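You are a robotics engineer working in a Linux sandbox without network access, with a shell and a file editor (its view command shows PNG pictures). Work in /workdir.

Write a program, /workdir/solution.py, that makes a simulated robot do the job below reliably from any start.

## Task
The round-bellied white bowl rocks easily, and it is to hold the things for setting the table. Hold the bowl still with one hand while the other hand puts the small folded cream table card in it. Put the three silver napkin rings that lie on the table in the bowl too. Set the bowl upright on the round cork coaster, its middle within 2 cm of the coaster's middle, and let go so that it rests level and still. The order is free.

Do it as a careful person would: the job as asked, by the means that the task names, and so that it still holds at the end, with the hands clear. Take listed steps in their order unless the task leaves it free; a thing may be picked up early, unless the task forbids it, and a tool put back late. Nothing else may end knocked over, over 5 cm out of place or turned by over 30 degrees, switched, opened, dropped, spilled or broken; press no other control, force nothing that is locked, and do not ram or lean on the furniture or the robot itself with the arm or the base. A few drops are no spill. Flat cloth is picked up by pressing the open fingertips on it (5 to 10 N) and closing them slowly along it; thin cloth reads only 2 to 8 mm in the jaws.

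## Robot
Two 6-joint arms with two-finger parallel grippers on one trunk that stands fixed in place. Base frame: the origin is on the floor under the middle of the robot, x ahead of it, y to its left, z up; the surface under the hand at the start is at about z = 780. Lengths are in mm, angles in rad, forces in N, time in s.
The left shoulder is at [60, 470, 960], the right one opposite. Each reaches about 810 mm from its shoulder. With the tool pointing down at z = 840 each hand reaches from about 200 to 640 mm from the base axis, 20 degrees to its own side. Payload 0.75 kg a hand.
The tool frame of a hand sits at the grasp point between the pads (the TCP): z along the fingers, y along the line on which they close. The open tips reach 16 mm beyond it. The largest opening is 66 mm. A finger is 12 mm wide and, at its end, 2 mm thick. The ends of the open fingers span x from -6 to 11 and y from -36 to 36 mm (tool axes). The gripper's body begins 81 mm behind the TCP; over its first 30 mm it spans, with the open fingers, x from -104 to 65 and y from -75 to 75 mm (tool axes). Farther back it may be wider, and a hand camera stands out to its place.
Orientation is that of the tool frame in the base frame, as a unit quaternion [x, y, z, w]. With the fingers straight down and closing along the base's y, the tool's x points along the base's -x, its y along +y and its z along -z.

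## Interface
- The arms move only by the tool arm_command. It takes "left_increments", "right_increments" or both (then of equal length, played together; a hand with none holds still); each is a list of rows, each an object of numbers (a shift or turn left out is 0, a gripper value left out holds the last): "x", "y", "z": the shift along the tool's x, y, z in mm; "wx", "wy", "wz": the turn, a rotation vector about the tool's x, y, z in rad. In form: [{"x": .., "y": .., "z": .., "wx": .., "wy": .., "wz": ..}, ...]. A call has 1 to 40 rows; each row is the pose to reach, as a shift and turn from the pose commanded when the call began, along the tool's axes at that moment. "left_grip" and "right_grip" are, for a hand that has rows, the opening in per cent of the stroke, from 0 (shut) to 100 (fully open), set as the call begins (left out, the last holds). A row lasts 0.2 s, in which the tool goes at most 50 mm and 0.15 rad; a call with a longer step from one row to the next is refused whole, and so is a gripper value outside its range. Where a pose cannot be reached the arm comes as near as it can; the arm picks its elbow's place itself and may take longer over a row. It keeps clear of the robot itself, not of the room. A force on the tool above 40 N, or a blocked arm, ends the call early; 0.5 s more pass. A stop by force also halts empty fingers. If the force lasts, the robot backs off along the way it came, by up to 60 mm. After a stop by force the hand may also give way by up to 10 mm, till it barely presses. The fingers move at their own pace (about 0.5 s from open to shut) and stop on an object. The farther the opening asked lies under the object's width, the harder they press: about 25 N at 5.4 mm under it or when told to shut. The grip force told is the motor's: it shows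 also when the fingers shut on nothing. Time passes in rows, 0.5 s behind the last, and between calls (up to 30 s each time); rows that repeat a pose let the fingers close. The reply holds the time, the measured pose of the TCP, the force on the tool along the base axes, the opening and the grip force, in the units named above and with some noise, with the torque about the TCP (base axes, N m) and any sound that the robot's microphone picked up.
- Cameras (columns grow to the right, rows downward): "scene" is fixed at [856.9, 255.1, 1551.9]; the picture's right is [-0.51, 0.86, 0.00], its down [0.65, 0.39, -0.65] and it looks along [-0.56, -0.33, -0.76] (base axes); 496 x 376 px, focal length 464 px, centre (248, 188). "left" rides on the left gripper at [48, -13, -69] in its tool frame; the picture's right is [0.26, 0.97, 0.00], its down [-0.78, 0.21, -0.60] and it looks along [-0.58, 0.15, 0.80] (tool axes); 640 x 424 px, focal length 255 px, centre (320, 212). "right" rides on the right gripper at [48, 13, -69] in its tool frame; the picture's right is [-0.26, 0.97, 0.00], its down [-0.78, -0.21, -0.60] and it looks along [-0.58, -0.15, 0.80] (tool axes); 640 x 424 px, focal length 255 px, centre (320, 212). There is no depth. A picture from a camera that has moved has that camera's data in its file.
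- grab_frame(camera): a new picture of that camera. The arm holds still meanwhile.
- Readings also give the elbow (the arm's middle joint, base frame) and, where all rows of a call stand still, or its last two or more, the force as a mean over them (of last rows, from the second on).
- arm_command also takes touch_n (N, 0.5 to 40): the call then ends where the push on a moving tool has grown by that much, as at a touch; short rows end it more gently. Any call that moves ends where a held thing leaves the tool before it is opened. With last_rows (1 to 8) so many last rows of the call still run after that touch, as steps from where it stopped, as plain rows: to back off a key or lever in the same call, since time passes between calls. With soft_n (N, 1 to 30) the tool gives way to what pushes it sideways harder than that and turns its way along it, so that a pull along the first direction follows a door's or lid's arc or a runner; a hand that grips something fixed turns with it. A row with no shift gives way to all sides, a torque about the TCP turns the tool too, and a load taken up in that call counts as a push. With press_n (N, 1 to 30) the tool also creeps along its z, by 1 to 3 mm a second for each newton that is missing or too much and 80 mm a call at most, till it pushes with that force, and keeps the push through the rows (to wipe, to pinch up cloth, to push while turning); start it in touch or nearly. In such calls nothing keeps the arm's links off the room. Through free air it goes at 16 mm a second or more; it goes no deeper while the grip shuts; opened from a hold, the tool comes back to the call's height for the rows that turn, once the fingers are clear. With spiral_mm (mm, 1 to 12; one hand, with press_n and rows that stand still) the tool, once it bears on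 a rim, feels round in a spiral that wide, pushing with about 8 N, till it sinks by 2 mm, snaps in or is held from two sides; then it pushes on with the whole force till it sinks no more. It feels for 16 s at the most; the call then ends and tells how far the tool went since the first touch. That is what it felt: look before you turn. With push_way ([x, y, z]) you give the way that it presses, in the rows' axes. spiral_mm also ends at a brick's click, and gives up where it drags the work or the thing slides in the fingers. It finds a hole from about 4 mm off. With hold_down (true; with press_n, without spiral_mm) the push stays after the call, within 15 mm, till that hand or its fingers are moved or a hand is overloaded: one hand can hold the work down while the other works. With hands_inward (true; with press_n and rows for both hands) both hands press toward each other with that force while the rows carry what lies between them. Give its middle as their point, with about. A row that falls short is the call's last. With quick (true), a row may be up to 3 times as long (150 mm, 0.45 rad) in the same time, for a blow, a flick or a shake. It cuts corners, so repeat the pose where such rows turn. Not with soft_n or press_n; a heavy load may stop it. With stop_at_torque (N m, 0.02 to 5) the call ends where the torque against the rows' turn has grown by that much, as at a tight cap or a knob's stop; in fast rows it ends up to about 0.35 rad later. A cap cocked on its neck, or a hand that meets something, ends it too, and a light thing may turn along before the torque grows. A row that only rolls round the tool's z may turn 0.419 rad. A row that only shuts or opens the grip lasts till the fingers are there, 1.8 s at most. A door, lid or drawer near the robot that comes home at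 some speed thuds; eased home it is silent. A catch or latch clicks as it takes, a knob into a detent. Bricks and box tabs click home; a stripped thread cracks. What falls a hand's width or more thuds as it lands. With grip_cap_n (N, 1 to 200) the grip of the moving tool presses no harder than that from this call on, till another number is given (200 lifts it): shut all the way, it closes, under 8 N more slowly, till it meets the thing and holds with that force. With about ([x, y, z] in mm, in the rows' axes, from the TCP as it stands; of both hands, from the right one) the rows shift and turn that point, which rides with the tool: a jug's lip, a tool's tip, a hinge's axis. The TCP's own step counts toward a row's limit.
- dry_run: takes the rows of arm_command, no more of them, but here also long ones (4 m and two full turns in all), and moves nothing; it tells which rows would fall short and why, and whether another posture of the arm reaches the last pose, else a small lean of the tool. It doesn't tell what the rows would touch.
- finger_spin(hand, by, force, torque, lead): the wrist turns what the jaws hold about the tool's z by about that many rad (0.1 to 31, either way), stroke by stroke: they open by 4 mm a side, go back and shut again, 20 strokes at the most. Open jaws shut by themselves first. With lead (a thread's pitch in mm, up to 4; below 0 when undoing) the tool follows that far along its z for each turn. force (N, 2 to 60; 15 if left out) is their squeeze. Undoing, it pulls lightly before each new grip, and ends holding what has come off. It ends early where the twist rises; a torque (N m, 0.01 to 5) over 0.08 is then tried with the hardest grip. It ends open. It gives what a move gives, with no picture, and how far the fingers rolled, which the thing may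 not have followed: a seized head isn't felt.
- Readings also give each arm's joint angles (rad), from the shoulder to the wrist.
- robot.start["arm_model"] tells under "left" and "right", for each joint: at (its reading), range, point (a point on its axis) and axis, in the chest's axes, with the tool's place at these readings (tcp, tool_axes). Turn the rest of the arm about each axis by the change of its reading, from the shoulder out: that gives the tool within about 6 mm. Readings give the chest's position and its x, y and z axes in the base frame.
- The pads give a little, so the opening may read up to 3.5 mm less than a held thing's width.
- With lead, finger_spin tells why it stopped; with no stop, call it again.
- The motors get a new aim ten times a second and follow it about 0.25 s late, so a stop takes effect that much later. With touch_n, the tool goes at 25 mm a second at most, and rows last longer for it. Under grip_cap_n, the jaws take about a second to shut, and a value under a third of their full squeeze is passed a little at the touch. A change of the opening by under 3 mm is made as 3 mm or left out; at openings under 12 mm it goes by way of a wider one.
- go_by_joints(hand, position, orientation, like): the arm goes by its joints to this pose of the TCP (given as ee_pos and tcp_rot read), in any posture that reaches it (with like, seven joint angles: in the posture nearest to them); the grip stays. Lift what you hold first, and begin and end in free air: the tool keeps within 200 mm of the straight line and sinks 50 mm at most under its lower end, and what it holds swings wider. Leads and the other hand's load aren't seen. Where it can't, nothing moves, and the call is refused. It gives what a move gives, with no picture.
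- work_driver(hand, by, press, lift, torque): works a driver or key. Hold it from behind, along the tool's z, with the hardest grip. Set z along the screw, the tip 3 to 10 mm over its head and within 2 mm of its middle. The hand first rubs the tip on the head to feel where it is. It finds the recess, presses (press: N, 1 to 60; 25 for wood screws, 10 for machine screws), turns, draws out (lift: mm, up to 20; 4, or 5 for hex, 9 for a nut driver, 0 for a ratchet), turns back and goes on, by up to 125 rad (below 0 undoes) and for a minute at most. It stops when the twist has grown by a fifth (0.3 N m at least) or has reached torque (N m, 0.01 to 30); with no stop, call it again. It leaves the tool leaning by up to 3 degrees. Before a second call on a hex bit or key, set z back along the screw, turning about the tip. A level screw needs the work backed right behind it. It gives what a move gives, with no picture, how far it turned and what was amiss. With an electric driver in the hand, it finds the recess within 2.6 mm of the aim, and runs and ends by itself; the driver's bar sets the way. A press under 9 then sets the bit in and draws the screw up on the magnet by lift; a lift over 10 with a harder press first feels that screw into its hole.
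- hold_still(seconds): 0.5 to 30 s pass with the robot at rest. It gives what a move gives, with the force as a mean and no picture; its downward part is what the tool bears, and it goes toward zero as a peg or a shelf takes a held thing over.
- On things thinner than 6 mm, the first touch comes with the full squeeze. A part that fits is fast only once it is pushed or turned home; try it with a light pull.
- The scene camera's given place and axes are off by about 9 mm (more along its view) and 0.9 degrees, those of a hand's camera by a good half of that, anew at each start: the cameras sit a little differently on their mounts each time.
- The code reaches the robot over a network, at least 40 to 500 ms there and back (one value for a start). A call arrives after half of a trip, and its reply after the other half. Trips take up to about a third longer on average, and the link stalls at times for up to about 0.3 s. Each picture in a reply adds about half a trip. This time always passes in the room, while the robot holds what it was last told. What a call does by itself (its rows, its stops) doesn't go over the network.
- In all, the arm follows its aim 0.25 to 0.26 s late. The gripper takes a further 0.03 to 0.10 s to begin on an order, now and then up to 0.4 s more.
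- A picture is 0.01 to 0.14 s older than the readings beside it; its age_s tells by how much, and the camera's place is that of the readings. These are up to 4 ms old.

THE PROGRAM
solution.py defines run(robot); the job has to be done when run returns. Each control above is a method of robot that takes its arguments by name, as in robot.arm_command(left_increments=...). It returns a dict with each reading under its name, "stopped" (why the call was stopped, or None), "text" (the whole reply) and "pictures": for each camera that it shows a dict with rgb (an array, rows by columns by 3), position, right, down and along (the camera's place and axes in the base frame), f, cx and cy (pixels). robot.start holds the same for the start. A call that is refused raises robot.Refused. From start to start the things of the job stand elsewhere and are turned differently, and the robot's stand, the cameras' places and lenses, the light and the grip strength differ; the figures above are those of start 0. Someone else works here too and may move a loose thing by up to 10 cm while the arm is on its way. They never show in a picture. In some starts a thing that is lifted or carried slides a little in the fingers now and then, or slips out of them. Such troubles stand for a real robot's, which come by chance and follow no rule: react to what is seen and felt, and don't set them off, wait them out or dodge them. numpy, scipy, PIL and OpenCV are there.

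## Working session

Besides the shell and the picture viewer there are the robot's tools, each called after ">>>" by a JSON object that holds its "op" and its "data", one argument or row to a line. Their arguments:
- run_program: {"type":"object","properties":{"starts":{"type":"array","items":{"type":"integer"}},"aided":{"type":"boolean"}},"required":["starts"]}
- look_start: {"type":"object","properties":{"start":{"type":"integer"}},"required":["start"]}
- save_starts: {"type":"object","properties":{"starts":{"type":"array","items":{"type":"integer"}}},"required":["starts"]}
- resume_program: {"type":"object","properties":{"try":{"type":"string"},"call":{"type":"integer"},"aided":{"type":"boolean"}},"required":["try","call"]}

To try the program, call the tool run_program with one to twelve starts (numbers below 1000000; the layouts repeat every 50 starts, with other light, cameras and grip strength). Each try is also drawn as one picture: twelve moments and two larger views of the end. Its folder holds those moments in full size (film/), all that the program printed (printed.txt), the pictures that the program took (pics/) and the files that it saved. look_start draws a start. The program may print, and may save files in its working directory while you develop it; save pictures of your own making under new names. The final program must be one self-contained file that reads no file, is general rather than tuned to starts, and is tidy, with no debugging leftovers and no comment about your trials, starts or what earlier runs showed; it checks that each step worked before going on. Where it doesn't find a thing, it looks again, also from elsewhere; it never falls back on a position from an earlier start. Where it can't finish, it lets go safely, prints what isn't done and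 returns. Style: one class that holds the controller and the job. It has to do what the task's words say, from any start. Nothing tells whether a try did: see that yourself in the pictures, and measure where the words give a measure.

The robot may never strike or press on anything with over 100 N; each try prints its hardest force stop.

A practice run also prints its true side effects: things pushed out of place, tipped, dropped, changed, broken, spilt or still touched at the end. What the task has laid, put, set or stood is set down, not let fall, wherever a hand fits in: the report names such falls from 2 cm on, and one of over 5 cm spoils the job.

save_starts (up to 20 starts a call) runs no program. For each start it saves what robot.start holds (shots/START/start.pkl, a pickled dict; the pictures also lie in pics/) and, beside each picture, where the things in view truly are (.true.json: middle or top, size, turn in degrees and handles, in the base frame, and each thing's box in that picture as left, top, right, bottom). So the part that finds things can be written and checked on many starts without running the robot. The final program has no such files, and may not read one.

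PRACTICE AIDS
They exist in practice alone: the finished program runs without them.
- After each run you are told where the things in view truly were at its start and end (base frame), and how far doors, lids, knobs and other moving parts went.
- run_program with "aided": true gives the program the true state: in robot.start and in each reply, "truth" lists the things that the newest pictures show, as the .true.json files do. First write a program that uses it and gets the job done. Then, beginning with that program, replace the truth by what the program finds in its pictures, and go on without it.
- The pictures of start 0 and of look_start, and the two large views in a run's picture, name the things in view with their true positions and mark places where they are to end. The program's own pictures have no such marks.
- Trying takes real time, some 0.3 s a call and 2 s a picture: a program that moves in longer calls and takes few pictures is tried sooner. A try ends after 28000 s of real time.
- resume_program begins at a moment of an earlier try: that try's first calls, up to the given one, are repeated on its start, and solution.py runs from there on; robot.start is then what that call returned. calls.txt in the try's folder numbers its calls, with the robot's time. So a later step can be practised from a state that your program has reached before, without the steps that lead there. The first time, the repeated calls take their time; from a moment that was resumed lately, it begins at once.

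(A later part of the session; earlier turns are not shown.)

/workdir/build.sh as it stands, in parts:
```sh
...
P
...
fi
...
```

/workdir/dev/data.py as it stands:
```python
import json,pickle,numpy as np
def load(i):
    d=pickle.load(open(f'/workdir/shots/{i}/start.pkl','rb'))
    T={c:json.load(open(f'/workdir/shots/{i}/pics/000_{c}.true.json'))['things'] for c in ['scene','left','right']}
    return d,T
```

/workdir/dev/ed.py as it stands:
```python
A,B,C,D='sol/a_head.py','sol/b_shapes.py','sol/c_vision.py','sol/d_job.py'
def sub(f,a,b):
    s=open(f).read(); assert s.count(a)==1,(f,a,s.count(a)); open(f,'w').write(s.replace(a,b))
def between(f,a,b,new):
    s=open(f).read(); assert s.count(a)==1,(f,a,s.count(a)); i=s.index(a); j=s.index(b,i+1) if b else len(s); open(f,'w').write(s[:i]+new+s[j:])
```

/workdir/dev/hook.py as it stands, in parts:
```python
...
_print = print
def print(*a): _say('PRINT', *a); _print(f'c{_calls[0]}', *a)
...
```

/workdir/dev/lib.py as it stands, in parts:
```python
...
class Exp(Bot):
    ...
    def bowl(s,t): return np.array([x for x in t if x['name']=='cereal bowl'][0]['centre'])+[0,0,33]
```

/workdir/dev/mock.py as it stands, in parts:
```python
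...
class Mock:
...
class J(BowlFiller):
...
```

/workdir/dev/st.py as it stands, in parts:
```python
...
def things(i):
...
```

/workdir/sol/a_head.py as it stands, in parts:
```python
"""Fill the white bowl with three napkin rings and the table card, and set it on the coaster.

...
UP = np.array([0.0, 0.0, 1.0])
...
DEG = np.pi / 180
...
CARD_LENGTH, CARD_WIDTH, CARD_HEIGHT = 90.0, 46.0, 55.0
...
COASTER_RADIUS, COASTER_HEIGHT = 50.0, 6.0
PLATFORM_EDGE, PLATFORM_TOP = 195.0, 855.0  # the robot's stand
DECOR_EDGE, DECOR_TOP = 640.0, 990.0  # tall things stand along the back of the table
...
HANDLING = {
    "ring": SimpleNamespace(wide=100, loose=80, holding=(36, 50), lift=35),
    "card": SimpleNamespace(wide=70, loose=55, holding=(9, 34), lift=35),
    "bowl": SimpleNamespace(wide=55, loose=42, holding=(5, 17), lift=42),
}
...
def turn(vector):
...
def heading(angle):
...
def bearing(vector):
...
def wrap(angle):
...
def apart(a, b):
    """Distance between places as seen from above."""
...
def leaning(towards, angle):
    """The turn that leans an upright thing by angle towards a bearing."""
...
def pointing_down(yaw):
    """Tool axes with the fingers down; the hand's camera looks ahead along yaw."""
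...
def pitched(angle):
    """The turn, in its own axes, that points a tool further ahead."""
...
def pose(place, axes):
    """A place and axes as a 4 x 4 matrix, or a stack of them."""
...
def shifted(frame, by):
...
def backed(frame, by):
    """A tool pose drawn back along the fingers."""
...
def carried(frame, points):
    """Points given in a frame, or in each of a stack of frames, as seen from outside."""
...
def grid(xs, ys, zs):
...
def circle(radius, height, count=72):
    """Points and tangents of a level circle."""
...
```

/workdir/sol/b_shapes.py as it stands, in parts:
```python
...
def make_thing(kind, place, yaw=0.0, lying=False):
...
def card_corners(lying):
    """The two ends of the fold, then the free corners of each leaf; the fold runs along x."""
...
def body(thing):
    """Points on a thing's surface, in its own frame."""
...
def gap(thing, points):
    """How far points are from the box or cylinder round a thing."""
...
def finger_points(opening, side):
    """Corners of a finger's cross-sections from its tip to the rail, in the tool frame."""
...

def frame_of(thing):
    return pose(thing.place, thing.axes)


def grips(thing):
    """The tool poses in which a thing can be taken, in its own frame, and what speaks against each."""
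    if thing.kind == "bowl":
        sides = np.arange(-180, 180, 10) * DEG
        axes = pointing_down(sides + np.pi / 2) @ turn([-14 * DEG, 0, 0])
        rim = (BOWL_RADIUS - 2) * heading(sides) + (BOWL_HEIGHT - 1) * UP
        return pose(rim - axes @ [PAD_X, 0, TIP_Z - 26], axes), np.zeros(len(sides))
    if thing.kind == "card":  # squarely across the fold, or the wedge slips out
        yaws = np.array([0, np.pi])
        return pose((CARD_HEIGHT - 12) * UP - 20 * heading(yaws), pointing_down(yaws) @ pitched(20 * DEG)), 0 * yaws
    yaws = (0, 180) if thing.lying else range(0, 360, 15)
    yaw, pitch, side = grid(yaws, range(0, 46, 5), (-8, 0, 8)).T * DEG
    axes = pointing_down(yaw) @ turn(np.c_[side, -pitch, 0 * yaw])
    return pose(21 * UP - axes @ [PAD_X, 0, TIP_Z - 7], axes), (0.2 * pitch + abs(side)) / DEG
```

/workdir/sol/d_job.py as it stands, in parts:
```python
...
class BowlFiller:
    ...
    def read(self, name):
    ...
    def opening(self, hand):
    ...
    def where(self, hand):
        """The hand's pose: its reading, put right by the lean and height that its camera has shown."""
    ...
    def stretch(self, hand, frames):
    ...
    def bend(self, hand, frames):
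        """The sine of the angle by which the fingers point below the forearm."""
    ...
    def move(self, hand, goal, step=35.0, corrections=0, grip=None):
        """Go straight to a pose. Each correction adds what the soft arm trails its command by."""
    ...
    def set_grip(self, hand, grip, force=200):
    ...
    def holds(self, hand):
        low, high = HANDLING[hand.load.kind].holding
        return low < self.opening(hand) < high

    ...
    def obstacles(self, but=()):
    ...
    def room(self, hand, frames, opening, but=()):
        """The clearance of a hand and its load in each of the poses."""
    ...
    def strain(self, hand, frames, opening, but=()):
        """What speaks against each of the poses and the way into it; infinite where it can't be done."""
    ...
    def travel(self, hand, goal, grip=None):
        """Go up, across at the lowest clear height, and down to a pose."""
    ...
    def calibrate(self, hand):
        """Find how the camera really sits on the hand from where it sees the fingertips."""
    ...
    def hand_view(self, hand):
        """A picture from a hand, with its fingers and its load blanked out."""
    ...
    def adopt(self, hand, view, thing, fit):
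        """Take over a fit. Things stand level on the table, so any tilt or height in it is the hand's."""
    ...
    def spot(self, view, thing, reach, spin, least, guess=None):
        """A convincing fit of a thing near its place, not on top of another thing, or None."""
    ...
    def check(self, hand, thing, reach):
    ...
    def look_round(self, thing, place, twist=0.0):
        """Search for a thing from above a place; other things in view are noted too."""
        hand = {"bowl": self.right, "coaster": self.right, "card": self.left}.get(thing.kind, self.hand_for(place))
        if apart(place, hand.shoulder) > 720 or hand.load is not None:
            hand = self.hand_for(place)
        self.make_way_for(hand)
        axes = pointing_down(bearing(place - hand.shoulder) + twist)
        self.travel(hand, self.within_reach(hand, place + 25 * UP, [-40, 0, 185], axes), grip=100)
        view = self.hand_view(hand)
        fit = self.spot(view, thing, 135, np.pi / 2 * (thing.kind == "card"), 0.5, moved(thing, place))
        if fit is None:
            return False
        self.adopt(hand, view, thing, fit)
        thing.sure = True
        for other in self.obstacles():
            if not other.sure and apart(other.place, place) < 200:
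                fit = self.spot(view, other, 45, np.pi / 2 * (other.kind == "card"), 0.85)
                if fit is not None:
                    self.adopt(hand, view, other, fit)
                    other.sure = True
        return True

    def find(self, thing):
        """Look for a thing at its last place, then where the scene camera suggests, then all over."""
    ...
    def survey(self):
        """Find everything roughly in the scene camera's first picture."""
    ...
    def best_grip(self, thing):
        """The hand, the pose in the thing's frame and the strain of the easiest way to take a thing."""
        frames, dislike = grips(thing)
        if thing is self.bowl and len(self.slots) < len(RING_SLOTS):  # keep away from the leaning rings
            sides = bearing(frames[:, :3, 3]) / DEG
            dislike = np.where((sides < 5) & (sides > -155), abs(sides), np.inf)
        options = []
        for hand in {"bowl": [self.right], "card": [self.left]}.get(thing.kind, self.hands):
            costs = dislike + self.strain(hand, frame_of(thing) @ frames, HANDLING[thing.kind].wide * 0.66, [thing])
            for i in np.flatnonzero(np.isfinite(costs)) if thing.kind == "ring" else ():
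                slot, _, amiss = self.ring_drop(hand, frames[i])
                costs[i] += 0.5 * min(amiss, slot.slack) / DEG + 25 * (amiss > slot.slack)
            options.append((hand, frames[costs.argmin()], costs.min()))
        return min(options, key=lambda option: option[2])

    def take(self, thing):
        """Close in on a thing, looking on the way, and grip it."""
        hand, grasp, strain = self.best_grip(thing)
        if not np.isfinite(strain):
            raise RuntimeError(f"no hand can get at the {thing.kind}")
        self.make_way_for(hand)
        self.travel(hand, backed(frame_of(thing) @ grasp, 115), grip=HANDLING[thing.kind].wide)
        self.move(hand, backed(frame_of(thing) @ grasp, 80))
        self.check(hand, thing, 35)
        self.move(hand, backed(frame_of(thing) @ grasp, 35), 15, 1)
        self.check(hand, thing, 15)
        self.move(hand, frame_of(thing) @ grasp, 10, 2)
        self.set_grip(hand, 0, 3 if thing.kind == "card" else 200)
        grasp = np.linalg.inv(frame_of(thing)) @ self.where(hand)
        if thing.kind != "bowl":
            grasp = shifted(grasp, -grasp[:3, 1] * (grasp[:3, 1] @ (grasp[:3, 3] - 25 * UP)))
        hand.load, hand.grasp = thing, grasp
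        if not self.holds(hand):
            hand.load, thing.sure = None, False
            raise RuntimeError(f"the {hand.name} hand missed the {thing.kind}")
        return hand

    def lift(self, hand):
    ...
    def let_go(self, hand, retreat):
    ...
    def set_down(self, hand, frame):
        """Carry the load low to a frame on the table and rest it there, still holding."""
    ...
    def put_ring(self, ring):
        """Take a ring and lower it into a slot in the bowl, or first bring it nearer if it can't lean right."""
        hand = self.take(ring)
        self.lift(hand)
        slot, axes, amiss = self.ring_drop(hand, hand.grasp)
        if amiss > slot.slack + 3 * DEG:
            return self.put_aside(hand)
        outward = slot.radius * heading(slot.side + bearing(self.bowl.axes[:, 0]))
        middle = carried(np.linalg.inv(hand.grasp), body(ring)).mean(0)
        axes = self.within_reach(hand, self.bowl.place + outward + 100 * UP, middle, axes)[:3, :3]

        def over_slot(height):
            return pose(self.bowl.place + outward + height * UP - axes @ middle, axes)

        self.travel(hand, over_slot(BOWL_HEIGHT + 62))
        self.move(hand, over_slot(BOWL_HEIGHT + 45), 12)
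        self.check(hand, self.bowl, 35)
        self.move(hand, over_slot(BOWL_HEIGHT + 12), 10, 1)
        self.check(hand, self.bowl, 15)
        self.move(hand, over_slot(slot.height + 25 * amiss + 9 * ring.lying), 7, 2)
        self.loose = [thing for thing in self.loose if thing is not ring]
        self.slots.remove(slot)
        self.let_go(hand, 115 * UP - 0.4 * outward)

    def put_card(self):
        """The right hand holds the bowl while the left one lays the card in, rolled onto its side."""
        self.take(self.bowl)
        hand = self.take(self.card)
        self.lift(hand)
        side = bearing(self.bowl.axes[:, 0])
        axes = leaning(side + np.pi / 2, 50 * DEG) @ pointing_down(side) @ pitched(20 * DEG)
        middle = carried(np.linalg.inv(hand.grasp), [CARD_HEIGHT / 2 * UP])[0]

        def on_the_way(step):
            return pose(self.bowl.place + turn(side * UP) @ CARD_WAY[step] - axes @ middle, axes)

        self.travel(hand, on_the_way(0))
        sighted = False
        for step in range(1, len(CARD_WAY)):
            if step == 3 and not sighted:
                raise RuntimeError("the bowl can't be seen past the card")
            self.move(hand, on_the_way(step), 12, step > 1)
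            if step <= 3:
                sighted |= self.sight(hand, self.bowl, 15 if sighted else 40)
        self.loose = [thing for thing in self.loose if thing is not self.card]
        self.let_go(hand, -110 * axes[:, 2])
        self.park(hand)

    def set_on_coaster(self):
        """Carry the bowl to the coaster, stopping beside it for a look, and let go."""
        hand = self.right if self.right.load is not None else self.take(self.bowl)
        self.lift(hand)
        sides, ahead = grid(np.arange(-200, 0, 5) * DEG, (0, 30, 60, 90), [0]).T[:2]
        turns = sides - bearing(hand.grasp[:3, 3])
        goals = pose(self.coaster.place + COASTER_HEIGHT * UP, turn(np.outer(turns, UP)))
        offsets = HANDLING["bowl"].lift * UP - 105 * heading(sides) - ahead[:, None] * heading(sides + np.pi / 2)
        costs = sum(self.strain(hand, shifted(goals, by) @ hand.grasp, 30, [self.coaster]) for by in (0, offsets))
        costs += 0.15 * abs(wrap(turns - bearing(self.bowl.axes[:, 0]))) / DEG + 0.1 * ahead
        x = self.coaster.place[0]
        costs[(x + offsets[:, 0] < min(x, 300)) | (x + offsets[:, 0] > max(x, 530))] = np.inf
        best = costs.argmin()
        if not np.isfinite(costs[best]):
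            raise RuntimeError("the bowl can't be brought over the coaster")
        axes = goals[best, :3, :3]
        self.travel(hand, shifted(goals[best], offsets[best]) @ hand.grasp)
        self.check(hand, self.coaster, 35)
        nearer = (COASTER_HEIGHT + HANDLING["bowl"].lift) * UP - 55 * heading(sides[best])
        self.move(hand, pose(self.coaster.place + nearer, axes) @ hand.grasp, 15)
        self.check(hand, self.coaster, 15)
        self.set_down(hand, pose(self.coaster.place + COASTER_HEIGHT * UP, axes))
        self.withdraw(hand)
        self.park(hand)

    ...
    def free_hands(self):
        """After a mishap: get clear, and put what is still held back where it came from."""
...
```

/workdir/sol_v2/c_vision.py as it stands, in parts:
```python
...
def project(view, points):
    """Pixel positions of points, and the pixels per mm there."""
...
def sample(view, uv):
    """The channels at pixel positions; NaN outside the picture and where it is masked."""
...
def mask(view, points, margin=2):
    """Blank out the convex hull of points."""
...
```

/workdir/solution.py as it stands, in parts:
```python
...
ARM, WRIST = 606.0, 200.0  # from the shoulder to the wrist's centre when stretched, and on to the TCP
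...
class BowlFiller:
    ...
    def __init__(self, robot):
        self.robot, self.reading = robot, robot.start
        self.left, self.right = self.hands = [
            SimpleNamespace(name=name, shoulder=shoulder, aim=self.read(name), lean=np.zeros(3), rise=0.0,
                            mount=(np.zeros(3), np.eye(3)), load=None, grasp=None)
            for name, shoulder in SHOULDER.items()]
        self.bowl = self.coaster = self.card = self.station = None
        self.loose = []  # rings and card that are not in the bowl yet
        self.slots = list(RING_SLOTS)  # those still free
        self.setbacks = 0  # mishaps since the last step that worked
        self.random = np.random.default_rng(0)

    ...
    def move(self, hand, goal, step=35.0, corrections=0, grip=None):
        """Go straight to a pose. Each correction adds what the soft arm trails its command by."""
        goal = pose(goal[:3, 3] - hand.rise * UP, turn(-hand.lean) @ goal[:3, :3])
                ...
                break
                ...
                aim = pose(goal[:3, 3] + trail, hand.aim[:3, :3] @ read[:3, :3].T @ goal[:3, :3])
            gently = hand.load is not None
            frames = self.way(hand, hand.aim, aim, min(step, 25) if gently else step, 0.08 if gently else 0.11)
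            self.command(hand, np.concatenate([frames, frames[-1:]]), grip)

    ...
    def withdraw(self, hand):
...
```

```bash
cd /workdir; dev/falls.sh '024_*'; grep -B6 -A1 "PRINT the card" runs/024_start18/trace.txt | cut -c1-120;  for s in 4 6 9 13 28 15 16 18; do echo $s $(grep -A9 set_on_coaster runs/024_start$s/trace.txt | grep "seek.*coaster" | head -2 | sed 's/.*coaster//;s/\] tilt.*//;s/\[[^d]*d//'); done; python dev/v.py 024_start4 "[34,35,36]" 3 .7; grep -n "coaster" runs/024_start4/trace.txt | head -6 | cut -c1-110
```

```text
4 r(-0,-13,26)t10>22t0 r(29,20,46)t24>39t29 r(-25,27,50)t23>45t44 c(3,-12,79)t52>60t86
6 r(-2,-13,26)t10>22t0 r(28,19,46)t23>40t29 r(-31,23,55)t13>36t55 c(7,-12,75)t51>59t84
9 r(2,-11,25)t7>22t0 r(28,22,45)t23>42t28 r(-25,24,50)t15>43t18 c(3,-14,80)t50>60t88
13 r(4,-10,25)t9>22t0 r(26,26,48)t22>39t29 r(27,23,43)t22>43t23 c(2,-16,79)t49>60t84
15 r(1,-10,25)t8>22t0 r(24,22,46)t20>40t26 r(-26,27,49)t7>36t54 c(7,-12,77)t51>62t74
16 r(-2,-11,26)t12>22t0 r(28,20,47)t23>40t27 r(-21,25,50)t0>35t57 c(2,-11,75)t51>60t84
18 r(2,-12,26)t8>22t0 r(30,20,46)t21>42t27 r(-23,26,56)t20>44t20 c(2,-11,79)t51>59t85
28 r(2,-10,26)t7>22t0 r(-25,25,45)t21>42t26 r(28,22,46)t24>42t30 c(4,-12,77)t50>59t87
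 225.0 c125     seek #38 card 15 q0.75 s1.00 [381. 130. 779.] d [ 1. -1. -1.] tilt [-0. -0.] 0.0s
 225.0 c126       cmd l 5 [367. 144. 827.] o 46.5 F [-7.  9.  3.]
 227.5 c127       cmd l 5 [367. 142. 828.] o 18.8 F [-8.  9.  1.]
 231.5 c127 lift left
 231.5 c128       cmd l 5 [365. 146. 850.] o 18.8 F [  1.  -0. -10.]
 233.4 c129       cmd l 14 [370. 143. 920.] o 0.0 F [ 3. -2.  1.] stopped in row 14 (left hand): the held thing left the
 237.6 c129 PRINT the card slipped out of the left hand
 237.6 c129 free_hands
4 35 q0.42 s0.10 [-2. 5. -5.
6 35 q0.85 s0.56 [-2. 2. -6. 15 q0.95 s0.40 [ 5. -0. 2.
9 35 q0.85 s0.69 [-5. -1. -3. 15 q0.90 s0.44 [ 2. -2. 2.
13 35 q0.74 s0.56 [-2. -1. -3. 15 q1.06 s0.35 [ 2. -0. -0.
28 35 q0.94 s0.38 [-3. 2. 2. 15 q0.98 s0.42 [-2. -0. 4.
15 35 q0.79 s0.69 [-4. 2. -1. 15 q0.74 s0.48 [-2. -2. 3.
16 35 q0.77 s0.54 [-3. 4. -3. 15 q0.80 s0.42 [2. 1. 0.
18 35 q0.78 s0.48 [-4. 8. -2. 15 q0.94 s0.35 [2. 1. 2.
6:   7.0 c  5     seek #2 coaster 45 q1.00 s1.00 [ 567. -276.  777.] d [ -2. -16.  -3.] tilt [-2. -1.] 0.1s
158: 195.6 c123 set_on_coaster
162: 200.9 c126     seek #38 coaster 35 q0.42 s0.10 [ 571. -278.  775.] d [-2.  5. -5.] tilt [-0. -0.] 0.1s
163: 200.9 c126 PRINT the coaster is not where it was
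175: 213.9 c134 find coaster[ 572. -283.]
176: 213.9 c134 look_round coaster[ 572. -283.]
```

View /workdir/dev/m.png

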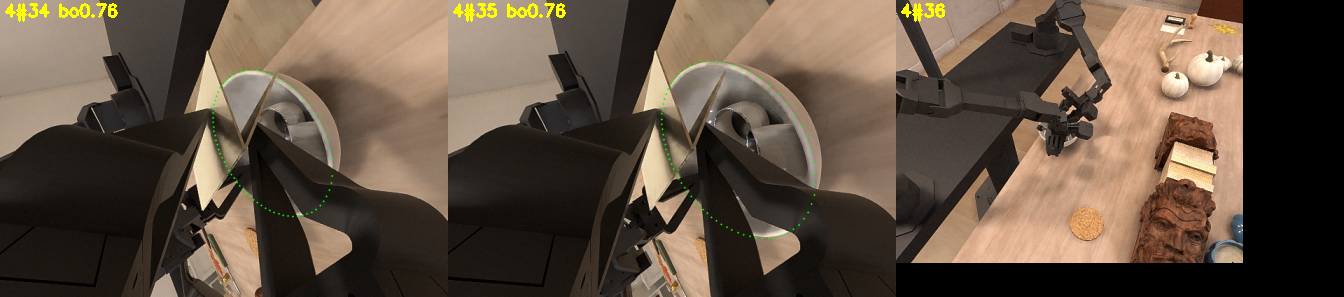

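```bash
cd /workdir; cat > dev/t11.py <<'E'
import glob,sys,json
exec(''.join(open(f).read() for f in sorted(glob.glob('/workdir/sol/[a-d]_*.py'))))
b=make_thing('bowl',[0,0,0]); g=grips(b)[0][18]
CA=np.array([[-.26,.97,0],[-.78,-.21,-.6],[-.58,-.15,.8]]).T
def seen(o,a,h):
    T=shifted(g,h*UP); v=SimpleNamespace(place=carried(T,[[48,13,-69]])[0],axes=T[:3,:3]@CA,focal=255,centre=np.array([320,212]),pixels=np.zeros((424,640,4),np.float32))
    for s in(-1,1): mask(v,carried(T,finger_points(10,s)))
    mask(v,body(b)+h*UP,4)
    P=circle(53,3)[0]+[o,a,0]; return np.isfinite(sample(v,project(v,P[None])[0]).bright).mean()
for h in (42,):
  for o in (0,15,30,45,60,80,105,130): print(h,o,[round(100*seen(o,a,h)) for a in(-75,-50,-25,0,15,30,60,90,120)])
sys.path.insert(0,'dev'); from data import load
out=[]
for i in range(40):
    T=load(i)[1]['scene']; c=[t for t in T if t['name']=='coaster'][0]; c=c.get('top',c.get('centre'))
    d=[t['centre'][0] for t in T if 'short tan' in t['name']]
    if c[0]>490 or c[0]<310: out.append(f"{i}:({c[0]:.0f},{c[1]:.0f}) {d}")
print(*out)
E
python dev/t11.py
```

```text
42 0 [7, 10, 12, 4, 0, 0, 0, 0, 0]
42 15 [12, 15, 19, 26, 18, 0, 0, 0, 0]
42 30 [18, 21, 26, 35, 28, 18, 1, 6, 18]
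42 45 [22, 26, 31, 40, 32, 25, 11, 7, 12]
42 60 [28, 32, 38, 46, 38, 31, 19, 7, 11]
42 80 [44, 39, 46, 51, 43, 38, 28, 8, 11]
42 105 [49, 62, 75, 61, 53, 46, 36, 11, 11]
42 130 [44, 62, 93, 78, 67, 57, 40, 24, 22]
1:(530,-354) [] 2:(512,-292) [] 4:(572,-281) [] 6:(295,-368) [] 10:(502,-321) [742.0] 11:(503,-388) [] 22:(292,-229) [742.0] 23:(503,-344) [] 27:(508,-245) [] 28:(525,-283) [] 31:(496,-304) [] 35:(493,-416) [] 37:(524,-342) [] 38:(268,-283) [] 39:(502,-431) []
```

```bash
cd /workdir; python - <<'E'
exec(open('dev/ed.py').read())
sub(A,'''    "bowl": SimpleNamespace(wide=55''','''    "leaf": SimpleNamespace(wide=45, loose=35, holding=(-2, 14), lift=35),  # of a card that lies
    "bowl": SimpleNamespace(wide=55''')
sub(B,'''def frame_of(thing):''','''def handling(thing):
    return HANDLING["leaf" if thing.kind == "card" and thing.lying else thing.kind]


def frame_of(thing):''')
sub(B,'''    if thing.kind == "card":  # squarely''','''    if thing.kind == "card" and thing.lying:  # by the faces of the leaf that stands up
        yaw, steeper = grid([0, 180], range(5, 36, 10), [0]).T[:2] * DEG
        fold, edge = card_corners(True)[[0, 3]] * [0, 1, 1]
        axes = turn(np.outer(steeper - 45 * DEG, [1, 0, 0])) @ pointing_down(yaw) @ pitched(20 * DEG)
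        return pose(0.15 * fold + 0.85 * edge - 20 * heading(yaw), axes), (steeper + 0.05 * yaw) / DEG
    if thing.kind == "card":  # squarely''')
s=open(D).read()
s=s.replace('HANDLING[hand.load.kind]','handling(hand.load)').replace('HANDLING[thing.kind]','handling(thing)')
open(D,'w').write(s)
sub(D,'''        if thing.kind != "bowl":
            grasp = shifted''','''        if thing.kind != "bowl" and not thing.lying:  # the fingers have centred it
            grasp = shifted''')
between(D,'        fit = self.spot(view, thing, 135','        for other in self.obstacles():\n            if not other.sure and apart','''        fits = []
        for lying in (False, True) if thing.kind == "card" else (False,):
            spin = np.pi * (1 if lying else 0.5 * (thing.kind == "card"))
            fit = self.spot(view, thing, 135, spin, 0.5, make_thing(thing.kind, place, 0.0, lying))
            if fit is not None:
                fits.append((fit.quality - 0.05 * lying, lying, fit))
        if not fits:
            return False
        _, thing.lying, fit = max(fits, key=lambda entry: entry[0])
        self.adopt(hand, view, thing, fit)
        thing.sure = True
''')
sub(D,'''        axes = leaning(side + np.pi / 2, 50 * DEG) @ pointing_down(side) @ pitched(20 * DEG)
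        middle = carried(np.linalg.inv(hand.grasp), [CARD_HEIGHT / 2 * UP])[0]
''','''        middle = carried(np.linalg.inv(hand.grasp), [body(self.card)[:, 2].max() / 2 * UP])[0]
        roll = -50 * DEG if self.card.lying and middle[1] < 0 else 50 * DEG  # the free leaf goes underneath
        axes = leaning(side + np.pi / 2, roll) @ pointing_down(side) @ pitched(20 * DEG)
''')
sub(D,'''        self.let_go(hand, -110 * axes[:, 2])
''','''        self.let_go(hand, -110 * axes[:, 2])
        self.set_grip(hand, 100); self.hand_view(hand)
''')
sub(D,'''        self.let_go(hand, 115 * UP - 0.4 * outward)
''','''        self.let_go(hand, 115 * UP - 0.4 * outward)
        self.hand_view(hand)
''')
between(D,'        sides, ahead = grid(','        self.set_down(hand, pose(self.coaster.place + COASTER_HEIGHT * UP, axes))','''        sides = np.arange(-200, 0, 5) * DEG
        turns = turn(np.outer(sides - bearing(hand.grasp[:3, 3]), UP))

        def short_by(distance, height):
            return pose(self.coaster.place + (COASTER_HEIGHT + height) * UP - distance * heading(sides), turns)

        above = handling(self.bowl).lift
        costs = sum(self.strain(hand, frames @ hand.grasp, 30, [self.coaster])
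                    for frames in (short_by(0, 0), short_by(55, above)))
        costs += 0.15 * abs(wrap(bearing(turns[..., 0]) - bearing(self.bowl.axes[:, 0]))) / DEG
        rim = carried(short_by(55, above), body(self.bowl))[..., 0]
        costs += np.maximum(rim.max(1) - DECOR_EDGE + 25, 0) + np.maximum(PLATFORM_EDGE + 25 - rim.min(1), 0)
        best = costs.argmin()
        if not np.isfinite(costs[best]):
            raise RuntimeError("the bowl can't be brought over the coaster")
        for distance, reach in (55, 35), (38, 15):
            self.travel(hand, short_by(distance, above)[best] @ hand.grasp)
            self.check(hand, self.coaster, reach)
''')
sub(D,'self.set_down(hand, pose(self.coaster.place + COASTER_HEIGHT * UP, axes))','self.set_down(hand, short_by(0, 0)[best])')
E
python - <<'E'
import glob
exec(''.join(open(f).read() for f in sorted(glob.glob('/workdir/sol/[a-d]_*.py'))))
np.set_printoptions(precision=2,suppress=True)
print(card_corners(True)); c=make_thing('card',[0,0,0],0,True); f,k=grips(c); print(f[[0,4]],k, carried(np.linalg.inv(f[[0,4]]),[[0,0,21]]))
E
grep -n "put_card" runs/024_start{16,13,6,9}/trace.txt | cut -c1-70
cat > dev/x_drop.py <<'E'
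def truth(j):
    t=[t for t in j.robot.grab_frame(camera='scene')['truth'] if t['name']=='table card']
    return f"{np.array(t[0]['centre'])} y{t[0]['yaw']:.0f} t{t[0]['tilt']}" if t else 'unseen'
def MAIN(j):
    for h in j.hands: j.calibrate(h)
    j.survey()
    for t in j.obstacles():
        if not t.sure: j.find(t)
    card=j.card; j.station=np.array([360,-200,780.]); rng=np.random.default_rng(int(j.bowl.place[0]))
    for n in range(5):
        try:
            if not card.sure and not j.find(card): _print('not found'); break
            _print('believed',card.place,card.lying,f'{bearing(card.axes[:,0])/DEG:.0f}','grip',f'{j.best_grip(card)[2]:.0f}')
            h=j.take(card); o=j.opening(h); j.lift(h); _print('   took',o,j.opening(h),truth(j))
            P=grid(range(330,440,10),range(40,300,10),[780]); P=P[np.argmax(np.min([np.minimum(gap(o,P),90) for o in j.obstacles([card])],0)+rng.uniform(0,5,len(P)))]
            side=bearing(P-h.shoulder)+rng.uniform(-1.2,1.2); middle=carried(np.linalg.inv(h.grasp),[25*UP])[0]
            roll=(-1 if card.lying and middle[1]<0 else 1)*50*DEG
            axes=leaning(side+np.pi/2,roll)@pointing_down(side)@pitched(20*DEG)
            j.travel(h,pose(P+110*UP-axes@middle,axes)); h.load=None; j.set_grip(h,100); card.place=P*1.; card.sure=False
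            j.move(h,backed(j.where(h),70)); _print('   dropped at',P,truth(j))
        except RuntimeError as e:
            print(e); j.free_hands()
E
./build.sh dev/x_drop.py
```

```text
[[-45.   -29.81   0.  ]
 [ 45.   -29.81   0.  ]
 [ 45.    12.06  42.44]
 [-45.    12.06  42.44]
 [ 45.    29.81   0.  ]
 [-45.    29.81   0.  ]]
[[[ -0.94   0.     0.34 -20.  ]
  [ -0.22   0.77  -0.6    5.78]
  [ -0.26  -0.64  -0.72  36.07]
  [  0.     0.     0.     1.  ]]

 [[  0.94  -0.    -0.34  20.  ]
  [ -0.22  -0.77  -0.6    5.78]
  [ -0.26   0.64  -0.72  36.07]
  [  0.     0.     0.     1.  ]]] [ 5. 15. 25. 35. 14. 24. 34. 44.] [[[-13.57   5.26  21.18]]

 [[-13.57  -5.26  21.18]]]
runs/024_start16/trace.txt:139: 148.3 c105 put_card
runs/024_start13/trace.txt:134: 157.2 c103 put_card
runs/024_start6/trace.txt:151: 160.5 c113 put_card
runs/024_start9/trace.txt:168: 235.2 c124 put_card
```

```bash
cd /workdir; sed -i 's/self.card.lying and middle\[1\] < 0/self.card.lying and hand.grasp[1, 1] < 0/' sol/d_job.py; sed -i 's/card.lying and middle\[1\]<0/card.lying and h.grasp[1,1]<0/' dev/x_drop.py; ./build.sh dev/x_drop.py
```

```text
(no output)
```

>>> {"op": "run_program", "data": {
  "starts": [8,17,28],
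  "aided": true
}}

```text
start 8: the program ran to its end; ended at 132 s after 82 calls; force stops 0; side effects: tent card was dropped, not set down; table card was let fall 9 cm into its place; picture: runs/025_start8/film.png
truly, at the start (base frame, mm): cereal bowl middle [468.0, -156.0, 814.0], turned 0.0 degrees; table card middle [394.0, 46.0, 808.0], turned -13.0 degrees; bowl top [468.0, -156.0, 788.0], turned 0.0 degrees; napkin ring middle [505.0, -24.0, 794.0], turned -78.0 degrees; napkin ring middle [366.0, 216.0, 794.0], turned -55.0 degrees; napkin ring middle [604.0, 131.0, 794.0], turned 147.0 degrees; coaster top [373.0, -335.0, 786.0], turned 55.0 degrees; coaster middle [373.0, -335.0, 783.0], turned 55.0 degrees
truly, at the end (base frame, mm): cereal bowl middle [468.0, -156.0, 814.0], turned 0.0 degrees; table card middle [369.0, 71.0, 808.0], turned -39.0 degrees; bowl top [468.0, -156.0, 788.0], turned 0.0 degrees; napkin ring middle [505.0, -24.0, 794.0], turned -78.0 degrees; napkin ring middle [366.0, 216.0, 794.0], turned -55.0 degrees; napkin ring middle [604.0, 131.0, 794.0], turned 147.0 degrees; coaster top [373.0, -335.0, 786.0], turned 55.0 degrees; coaster middle [373.0, -335.0, 783.0], turned 55.0 degrees; medium white pumpkin middle [695.0, 365.0, 833.0], turned -172.0 degrees; dark carved bookend middle [789.0, 74.0, 878.0], turned -180.0 degrees; short tan coverless book middle [792.0, -66.0, 853.0], turned 0.0 degrees
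believed [386.  44. 780.] False -14 grip 3
c19 the card is not where it was
believed [342. -16. 780.] False -11 grip 4
   took 24.6 24.8 [350.  -3. 825.] y-9 t1
   dropped at [420.  70. 780.] [385.  57. 808.] y-42 t0
believed [378.  57. 780.] False -43 grip 1
   took 20.6 20.6 [381.  60. 829.] y-41 t0
c51 the left hand stopped: out of reach
believed [343.  66. 780.] False -90 grip 3
   took 21.4 21.2 [345.  74. 826.] y-87 t2
   dropped at [390.  40. 780.] [389.   3. 808.] y18 t0
believed [382.  -6. 780.] False 16 grip 6
   took 25.2 25.2 [385.  11. 817.] y17 t3
   dropped at [400.  80. 780.] [369.  71. 808.] y-39 t0

start 17: the program ran to its end; ended at 209 s after 96 calls; force stops 0; side effects: tent card was dropped, not set down; table card was let fall 8 cm into its place; picture: runs/025_start17/film.png
truly, at the start (base frame, mm): cereal bowl middle [431.0, -93.0, 814.0], turned -146.0 degrees; table card middle [324.0, 93.0, 808.0], turned 155.0 degrees; bowl top [431.0, -93.0, 788.0], turned -146.0 degrees; napkin ring middle [491.0, 100.0, 794.0], turned 55.0 degrees; napkin ring middle [300.0, 205.0, 794.0], turned 5.0 degrees; napkin ring middle [483.0, 207.0, 794.0], turned 69.0 degrees; coaster top [405.0, -415.0, 786.0], turned -105.0 degrees; coaster middle [405.0, -415.0, 783.0], turned -105.0 degrees
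truly, at the end (base frame, mm): cereal bowl middle [431.0, -93.0, 814.0], turned -146.0 degrees; table card middle [349.0, 36.0, 808.0], turned 176.0 degrees; bowl top [431.0, -93.0, 788.0], turned -146.0 degrees; napkin ring middle [491.0, 100.0, 794.0], turned 55.0 degrees; napkin ring middle [300.0, 205.0, 794.0], turned 5.0 degrees; napkin ring middle [483.0, 207.0, 794.0], turned 69.0 degrees; coaster top [405.0, -415.0, 786.0], turned -105.0 degrees; coaster middle [405.0, -415.0, 783.0], turned -105.0 degrees; dark carved bookend middle [739.0, 124.0, 878.0], turned -180.0 degrees; medium white pumpkin middle [645.0, 415.0, 833.0], turned -172.0 degrees; short tan coverless book middle [742.0, -16.0, 853.0], turned 0.0 degrees
believed [323.  97. 780.] False -28 grip 8
   took 19.0 19.0 [322.  95. 833.] y156 t0
   dropped at [390. 290. 780.] [362. 290. 808.] y102 t0
believed [355. 293. 780.] False -80 grip 4
c49 the card is not where it was
believed [331. 363. 780.] False -79 grip 5
   took 17.7 18.4 [323. 360. 839.] y103 t1
c63 the card slipped out of the left hand
believed [323. 321. 780.] False -72 grip 4
   took 21.1 21.1 [317. 323. 838.] y111 t1
   dropped at [340.  80. 780.] [326.  72. 808.] y178 t0
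believed [325.  77. 780.] False -4 grip 9
   took 19.7 20.1 [325.  76. 827.] y178 t2
   dropped at [350.  50. 780.] [349.  36. 808.] y176 t0

start 28: the program ran to its end; ended at 141 s after 74 calls; force stops 0; side effects: tent card was dropped, not set down; table card was let fall 9 cm into its place; picture: runs/025_start28/film.png
truly, at the start (base frame, mm): cereal bowl middle [535.0, -47.0, 814.0], turned -33.0 degrees; table card middle [393.0, 214.0, 808.0], turned 132.0 degrees; bowl top [535.0, -47.0, 788.0], turned -33.0 degrees; napkin ring middle [622.0, 113.0, 794.0], turned 86.0 degrees; napkin ring middle [302.0, 298.0, 794.0], turned 84.0 degrees; napkin ring middle [626.0, 232.0, 794.0], turned 79.0 degrees; coaster top [525.0, -283.0, 786.0], turned 17.0 degrees; coaster middle [525.0, -283.0, 783.0], turned 17.0 degrees
truly, at the end (base frame, mm): cereal bowl middle [535.0, -47.0, 814.0], turned -33.0 degrees; table card middle [308.0, 43.0, 791.0], turned 106.0 degrees; bowl top [535.0, -47.0, 788.0], turned -33.0 degrees; napkin ring middle [622.0, 113.0, 794.0], turned 86.0 degrees; napkin ring middle [302.0, 298.0, 794.0], turned 84.0 degrees; napkin ring middle [626.0, 232.0, 794.0], turned 79.0 degrees; coaster top [525.0, -283.0, 786.0], turned 17.0 degrees; coaster middle [525.0, -283.0, 783.0], turned 17.0 degrees
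truly, parts that move: lighter trigger slides from 0 (shut) to 9 (open) mm: -0 at the start, -0 to -0 on the way, -0 at the end
believed [379. 224. 780.] False -46 grip 1
   took 20.5 20.5 [389. 214. 834.] y133 t0
c22 the card slipped out of the left hand
believed [363. 200. 780.] False -50 grip 1
   took 20.5 20.5 [365. 202. 835.] y130 t0
   dropped at [380. 160. 780.] [384. 184. 791.] y139 t112
believed [371. 180. 780.] True 141 grip 27
   took 2.3 0.7 [382. 187. 818.] y140 t124
   dropped at [400. 210. 780.] [390. 202. 791.] y137 t112
believed [380. 195. 780.] True 138 grip 24
   took 3.0 0.0 [386. 203. 818.] y137 t125
   dropped at [330.  40. 780.] [308.  43. 791.] y106 t112
believed [295.  43. 780.] True 108 grip inf
c74 no hand can get at the card
```

```bash
cd /workdir; grep -B5 "PRINT the card slipped" runs/025_start17/trace.txt | cut -c1-110; grep -B5 "PRINT the card slipped" runs/025_start28/trace.txt | cut -c1-110; grep -B4 "PRINT the bowl slipped" runs/024_start28/trace.txt | cut -c1-110;  grep -B4 "PRINT the bowl is not in" runs/020_start3/trace.txt | cut -c1-110; grep -B1 "PRINT the left hand stopped" runs/025_start8/trace.txt | cut -c1-230; grep "seek.*card.* 135" runs/025_start*/trace.txt | sed 's/.*start//;s/\/trace.txt.*seek//;s/ \[.*//' | paste - - | cut -c1-90
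```

```text
 128.3 c 59       cmd l 5 [323. 381. 824.] o 45.9 F [-0.  2.  6.]
 130.9 c 60       cmd l 5 [322. 381. 823.] o 17.7 F [1. 0. 4.]
 134.8 c 60 lift left
 134.8 c 61       cmd l 5 [317. 379. 853.] o 18.4 F [  0.  -1. -10.]
 136.8 c 63       cmd l 17 [332. 270. 880.] o 0.7 F [-1. -0. -0.] stopped in row 8 (left hand): the held thing
 140.6 c 63 PRINT the card slipped out of the left hand
  30.5 c 18       cmd l 5 [378. 237. 825.] o 45.9 F [-10.   6.   5.]
  33.2 c 19       cmd l 5 [380. 235. 826.] o 20.5 F [-8.  2.  3.]
  37.3 c 19 lift left
  37.3 c 20       cmd l 5 [376. 237. 851.] o 20.5 F [ -1.  -1. -10.]
  39.3 c 22       cmd l 12 [402. 178. 898.] o 0.0 F [-2.  1. -0.] stopped in row 9 (left hand): the held thing
  43.4 c 22 PRINT the card slipped out of the left hand
  40.7 c 21 lift right
  40.7 c 22       cmd r 5 [ 515. -119.  848.] o 9.6 F [  3.   2. -13.]
  42.7 c 22 set_down right
  42.7 c 23       cmd r 8 [384. -88. 866.] o 3.0 F [16. 14. -3.]
  45.3 c 23 PRINT the bowl slipped out of the right hand
 412.5 c282 set_on_coaster
 412.5 c282 lift right
 412.5 c283       cmd r 5 [ 356. -100.  855.] o 9.9 F [ -0.   1. -13.]
 414.0 c284       cmd r 12 [ 459. -336.  870.] o 3.1 F [ -2.   0. -12.]
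 417.0 c284 PRINT the bowl is not in the right hand
  76.8 c 51       cmd l 4 [423.  88. 949.] o 65.7 F [-11.   6.   2.] left hand out of reach, approached as far as the arm can: row 3 (row 3: the arm is stretched; short by 12.0 mm and 0.0 rad)
  78.0 c 51 PRINT the left hand stopped: out of reach
17 #6 card 135 q0.30 s1.00	17 #6 cardL 135 q0.32 s1.00
17 #7 card 135 q0.21 s1.00	17 #7 cardL 135 q0.30 s0.83
17 #9 card 135 q0.24 s1.00	17 #9 cardL 135 q0.34 s1.00
17 #10 card 135 q0.13 s1.00	17 #10 cardL 135 q0.20 s1.00
17 #11 card 135 q0.20 s1.00	17 #11 cardL 135 q0.12 s1.00
17 #12 card 135 q0.72 s1.00	17 #12 cardL 135 q0.36 s1.00
17 #17 card 135 q0.76 s1.00	17 #17 cardL 135 q0.53 s1.00
17 #20 card 135 q0.85 s1.00	17 #20 cardL 135 q0.44 s1.00
17 #24 card 135 q0.78 s1.00	17 #24 cardL 135 q0.41 s1.00
17 #29 card 135 q0.74 s1.00	17 #29 cardL 135 q0.46 s1.00
28 #9 card 135 q0.95 s0.88	28 #9 cardL 135 q0.41 s0.84
28 #14 card 135 q0.57 s1.00	28 #14 cardL 135 q0.88 s1.00
28 #19 card 135 q0.67 s1.00	28 #19 cardL 135 q0.94 s1.00
28 #24 card 135 q0.65 s1.00	28 #24 cardL 135 q0.98 s1.00
8 #6 card 135 q0.76 s1.00	8 #6 cardL 135 q0.35 s1.00
8 #9 card 135 q0.78 s0.97	8 #9 cardL 135 q0.53 s0.90
8 #14 card 135 q0.75 s1.00	8 #14 cardL 135 q0.33 s0.95
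8 #18 card 135 q0.90 s1.00	8 #18 cardL 135 q0.54 s1.00
8 #23 card 135 q0.70 s0.97	8 #23 cardL 135 q0.40 s0.95
```

```bash
cd /workdir; cat > dev/t12.py <<'E'
import sys; sys.path.insert(0,'/workdir/dev')
from mock import *
r=Mock(); j=J(r); r.job=j; j.t=things(28); j.survey(); j.bowl.place=np.array([360,-20,780.]); j.slots=[]
c=j.card; j.loose=[c]; c.lying=True
def f(v): return '.' if not np.isfinite(v) else str(min(9,int(v/10)))
for P in([295,43],[280,80],[300,100],[260,60],[350,100],[420,90],[460,20],[400,200],[270,-80]):
    c.place=np.array([*P,780.]); s=''
    for y in range(-180,180,10): c.axes=turn(y*DEG*UP); s+=f(j.best_grip(c)[2]) if gap(j.bowl,carried(frame_of(c),body(c))).min()>0 or 1 else '#'
    print(P,round(apart(c.place,j.bowl.place)),s)
c.place=np.array([295,43,780.]); c.axes=turn(108*DEG*UP); j.bowl.place=np.array([535,-47,780.]); F=frame_of(c)@grips(c)[0]; h=j.left
print(j.stretch(h,F),j.roll(h,F)/DEG,100*j.bend(h,F),j.room(h,F,30,[c]),sep='\n')
E
python dev/t12.py
```

```text
[295, 43] 91 .........531015.........7877........
[280, 80] 128 ...87754100005...6233445567.........
[300, 100] 134 .777643000000157.822344445568.......
[260, 60] 128 ....8776420026...545345578..........
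[350, 100] 120 .97652100000002233323344344443444578
[420, 90] 125 ...65442210000012342233343333356789.
[460, 20] 108 ........55432345...22233358.........
[400, 200] 224 222222221000000233332333221244431112
[270, -80] 108 ....................................
[568. 567. 568. 571. 392. 391. 392. 396.]
[178. 176. 174. 172. -18. -16. -14. -12.]
[81. 88. 94. 98. 25. 31. 37. 43.]
[ -7.   0.   8.  24. -24. -16. -13.   2.]
```

```bash
cd /workdir; python - <<'E'
exec(open('dev/ed.py').read())
sub(B,'range(5, 36, 10)','range(5, 46, 10)')
sub(A,'"leaf": SimpleNamespace(wide=45, loose=35, holding=(-2, 14)','"leaf": SimpleNamespace(wide=58, loose=35, holding=(-2, 28)')
sub(D,'''            gently = hand.load is not None
''','''            wrist = backed(aim, WRIST)[:3, 3] - hand.shoulder
            aim = shifted(aim, wrist * min((ARM - 9) / np.linalg.norm(wrist) - 1, 0))
            gently = hand.load is not None
''')
E
cat > dev/x_drop2.py <<'E'
def truth(j):
    t=[t for t in j.robot.grab_frame(camera='scene')['truth'] if t['name']=='table card']
    return f"{np.array(t[0]['centre'])} y{t[0]['yaw']:.0f} t{t[0]['tilt']}" if t else 'unseen'
def MAIN(j):
    global grips
    j.left.aim=j.read('left'); j.right.aim=j.read('right'); j.calibrate(j.left)
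    m=lambda k,p,y=0.:make_thing(k,[*p,780],y)
    j.bowl=m('bowl',[535,-47]); j.coaster=m('coaster',[525,-283]); j.card=card=m('card',[300,43]); j.loose=[card,m('ring',[302,298])]
    g0=grips
    for k in (4,4,3,3,2,4):
        def grips(t):
            f,c=g0(t); return (f[[k,k+5]],c[[k,k+5]]) if t.lying else (f,c)
        try:
            if not j.find(card): _print('not found'); break
            _print(k,'believed',card.place,card.lying,f'{bearing(card.axes[:,0])/DEG:.0f}','grip',f'{j.best_grip(card)[2]:.0f}')
            h=j.take(card); o=j.opening(h); j.lift(h); _print('   took',o,j.opening(h),truth(j))
            j.set_down(h,pose([370,110,780],card.axes)); j.withdraw(h); _print('   put',truth(j))
        except RuntimeError as e:
            print(e); j.free_hands()
E
./build.sh dev/x_drop2.py; sed -i 's/aim=self.read(name)/aim=None/' solution.py; tail -3 runs/025_start28/calls.txt
```

```text
72 136.4 s grab_frame
73 139.8 s arm_command
74 140.3 s grab_frame
```

>>> {"op": "resume_program", "data": {
  "try": "025_start28",
  "call": 73,
  "aided": true
}}

```text
start 28: the program ran to its end; ended at 223 s after 44 calls; force stops 0; side effects: tent card was dropped, not set down; table card was let fall 9 cm into its place; picture: runs/026_start28/film.png
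truly, at the start (base frame, mm): cereal bowl middle [535.0, -47.0, 814.0], turned -33.0 degrees; table card middle [393.0, 214.0, 808.0], turned 132.0 degrees; bowl top [535.0, -47.0, 788.0], turned -33.0 degrees; napkin ring middle [622.0, 113.0, 794.0], turned 86.0 degrees; napkin ring middle [302.0, 298.0, 794.0], turned 84.0 degrees; napkin ring middle [626.0, 232.0, 794.0], turned 79.0 degrees; coaster top [525.0, -283.0, 786.0], turned 17.0 degrees; coaster middle [525.0, -283.0, 783.0], turned 17.0 degrees
truly, at the end (base frame, mm): cereal bowl middle [535.0, -47.0, 814.0], turned -33.0 degrees; table card middle [311.0, 59.0, 791.0], turned 98.0 degrees; bowl top [535.0, -47.0, 788.0], turned -33.0 degrees; napkin ring middle [622.0, 113.0, 794.0], turned 86.0 degrees; napkin ring middle [302.0, 298.0, 794.0], turned 84.0 degrees; napkin ring middle [626.0, 232.0, 794.0], turned 79.0 degrees; coaster top [525.0, -283.0, 786.0], turned 17.0 degrees; coaster middle [525.0, -283.0, 783.0], turned 17.0 degrees
4 believed [295.  45. 780.] True 108 grip 74
c11 the card slipped out of the left hand
4 believed [302.  52. 780.] True 109 grip 74
c23 the card slipped out of the left hand
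3 believed [294.  53. 780.] True 104 grip inf
c27 no hand can get at the card
3 believed [294.  53. 780.] True 104 grip inf
c29 no hand can get at the card
2 believed [295.  53. 780.] True 104 grip inf
c31 no hand can get at the card
4 believed [293.  54. 780.] True 104 grip 74
c42 the card slipped out of the left hand
```

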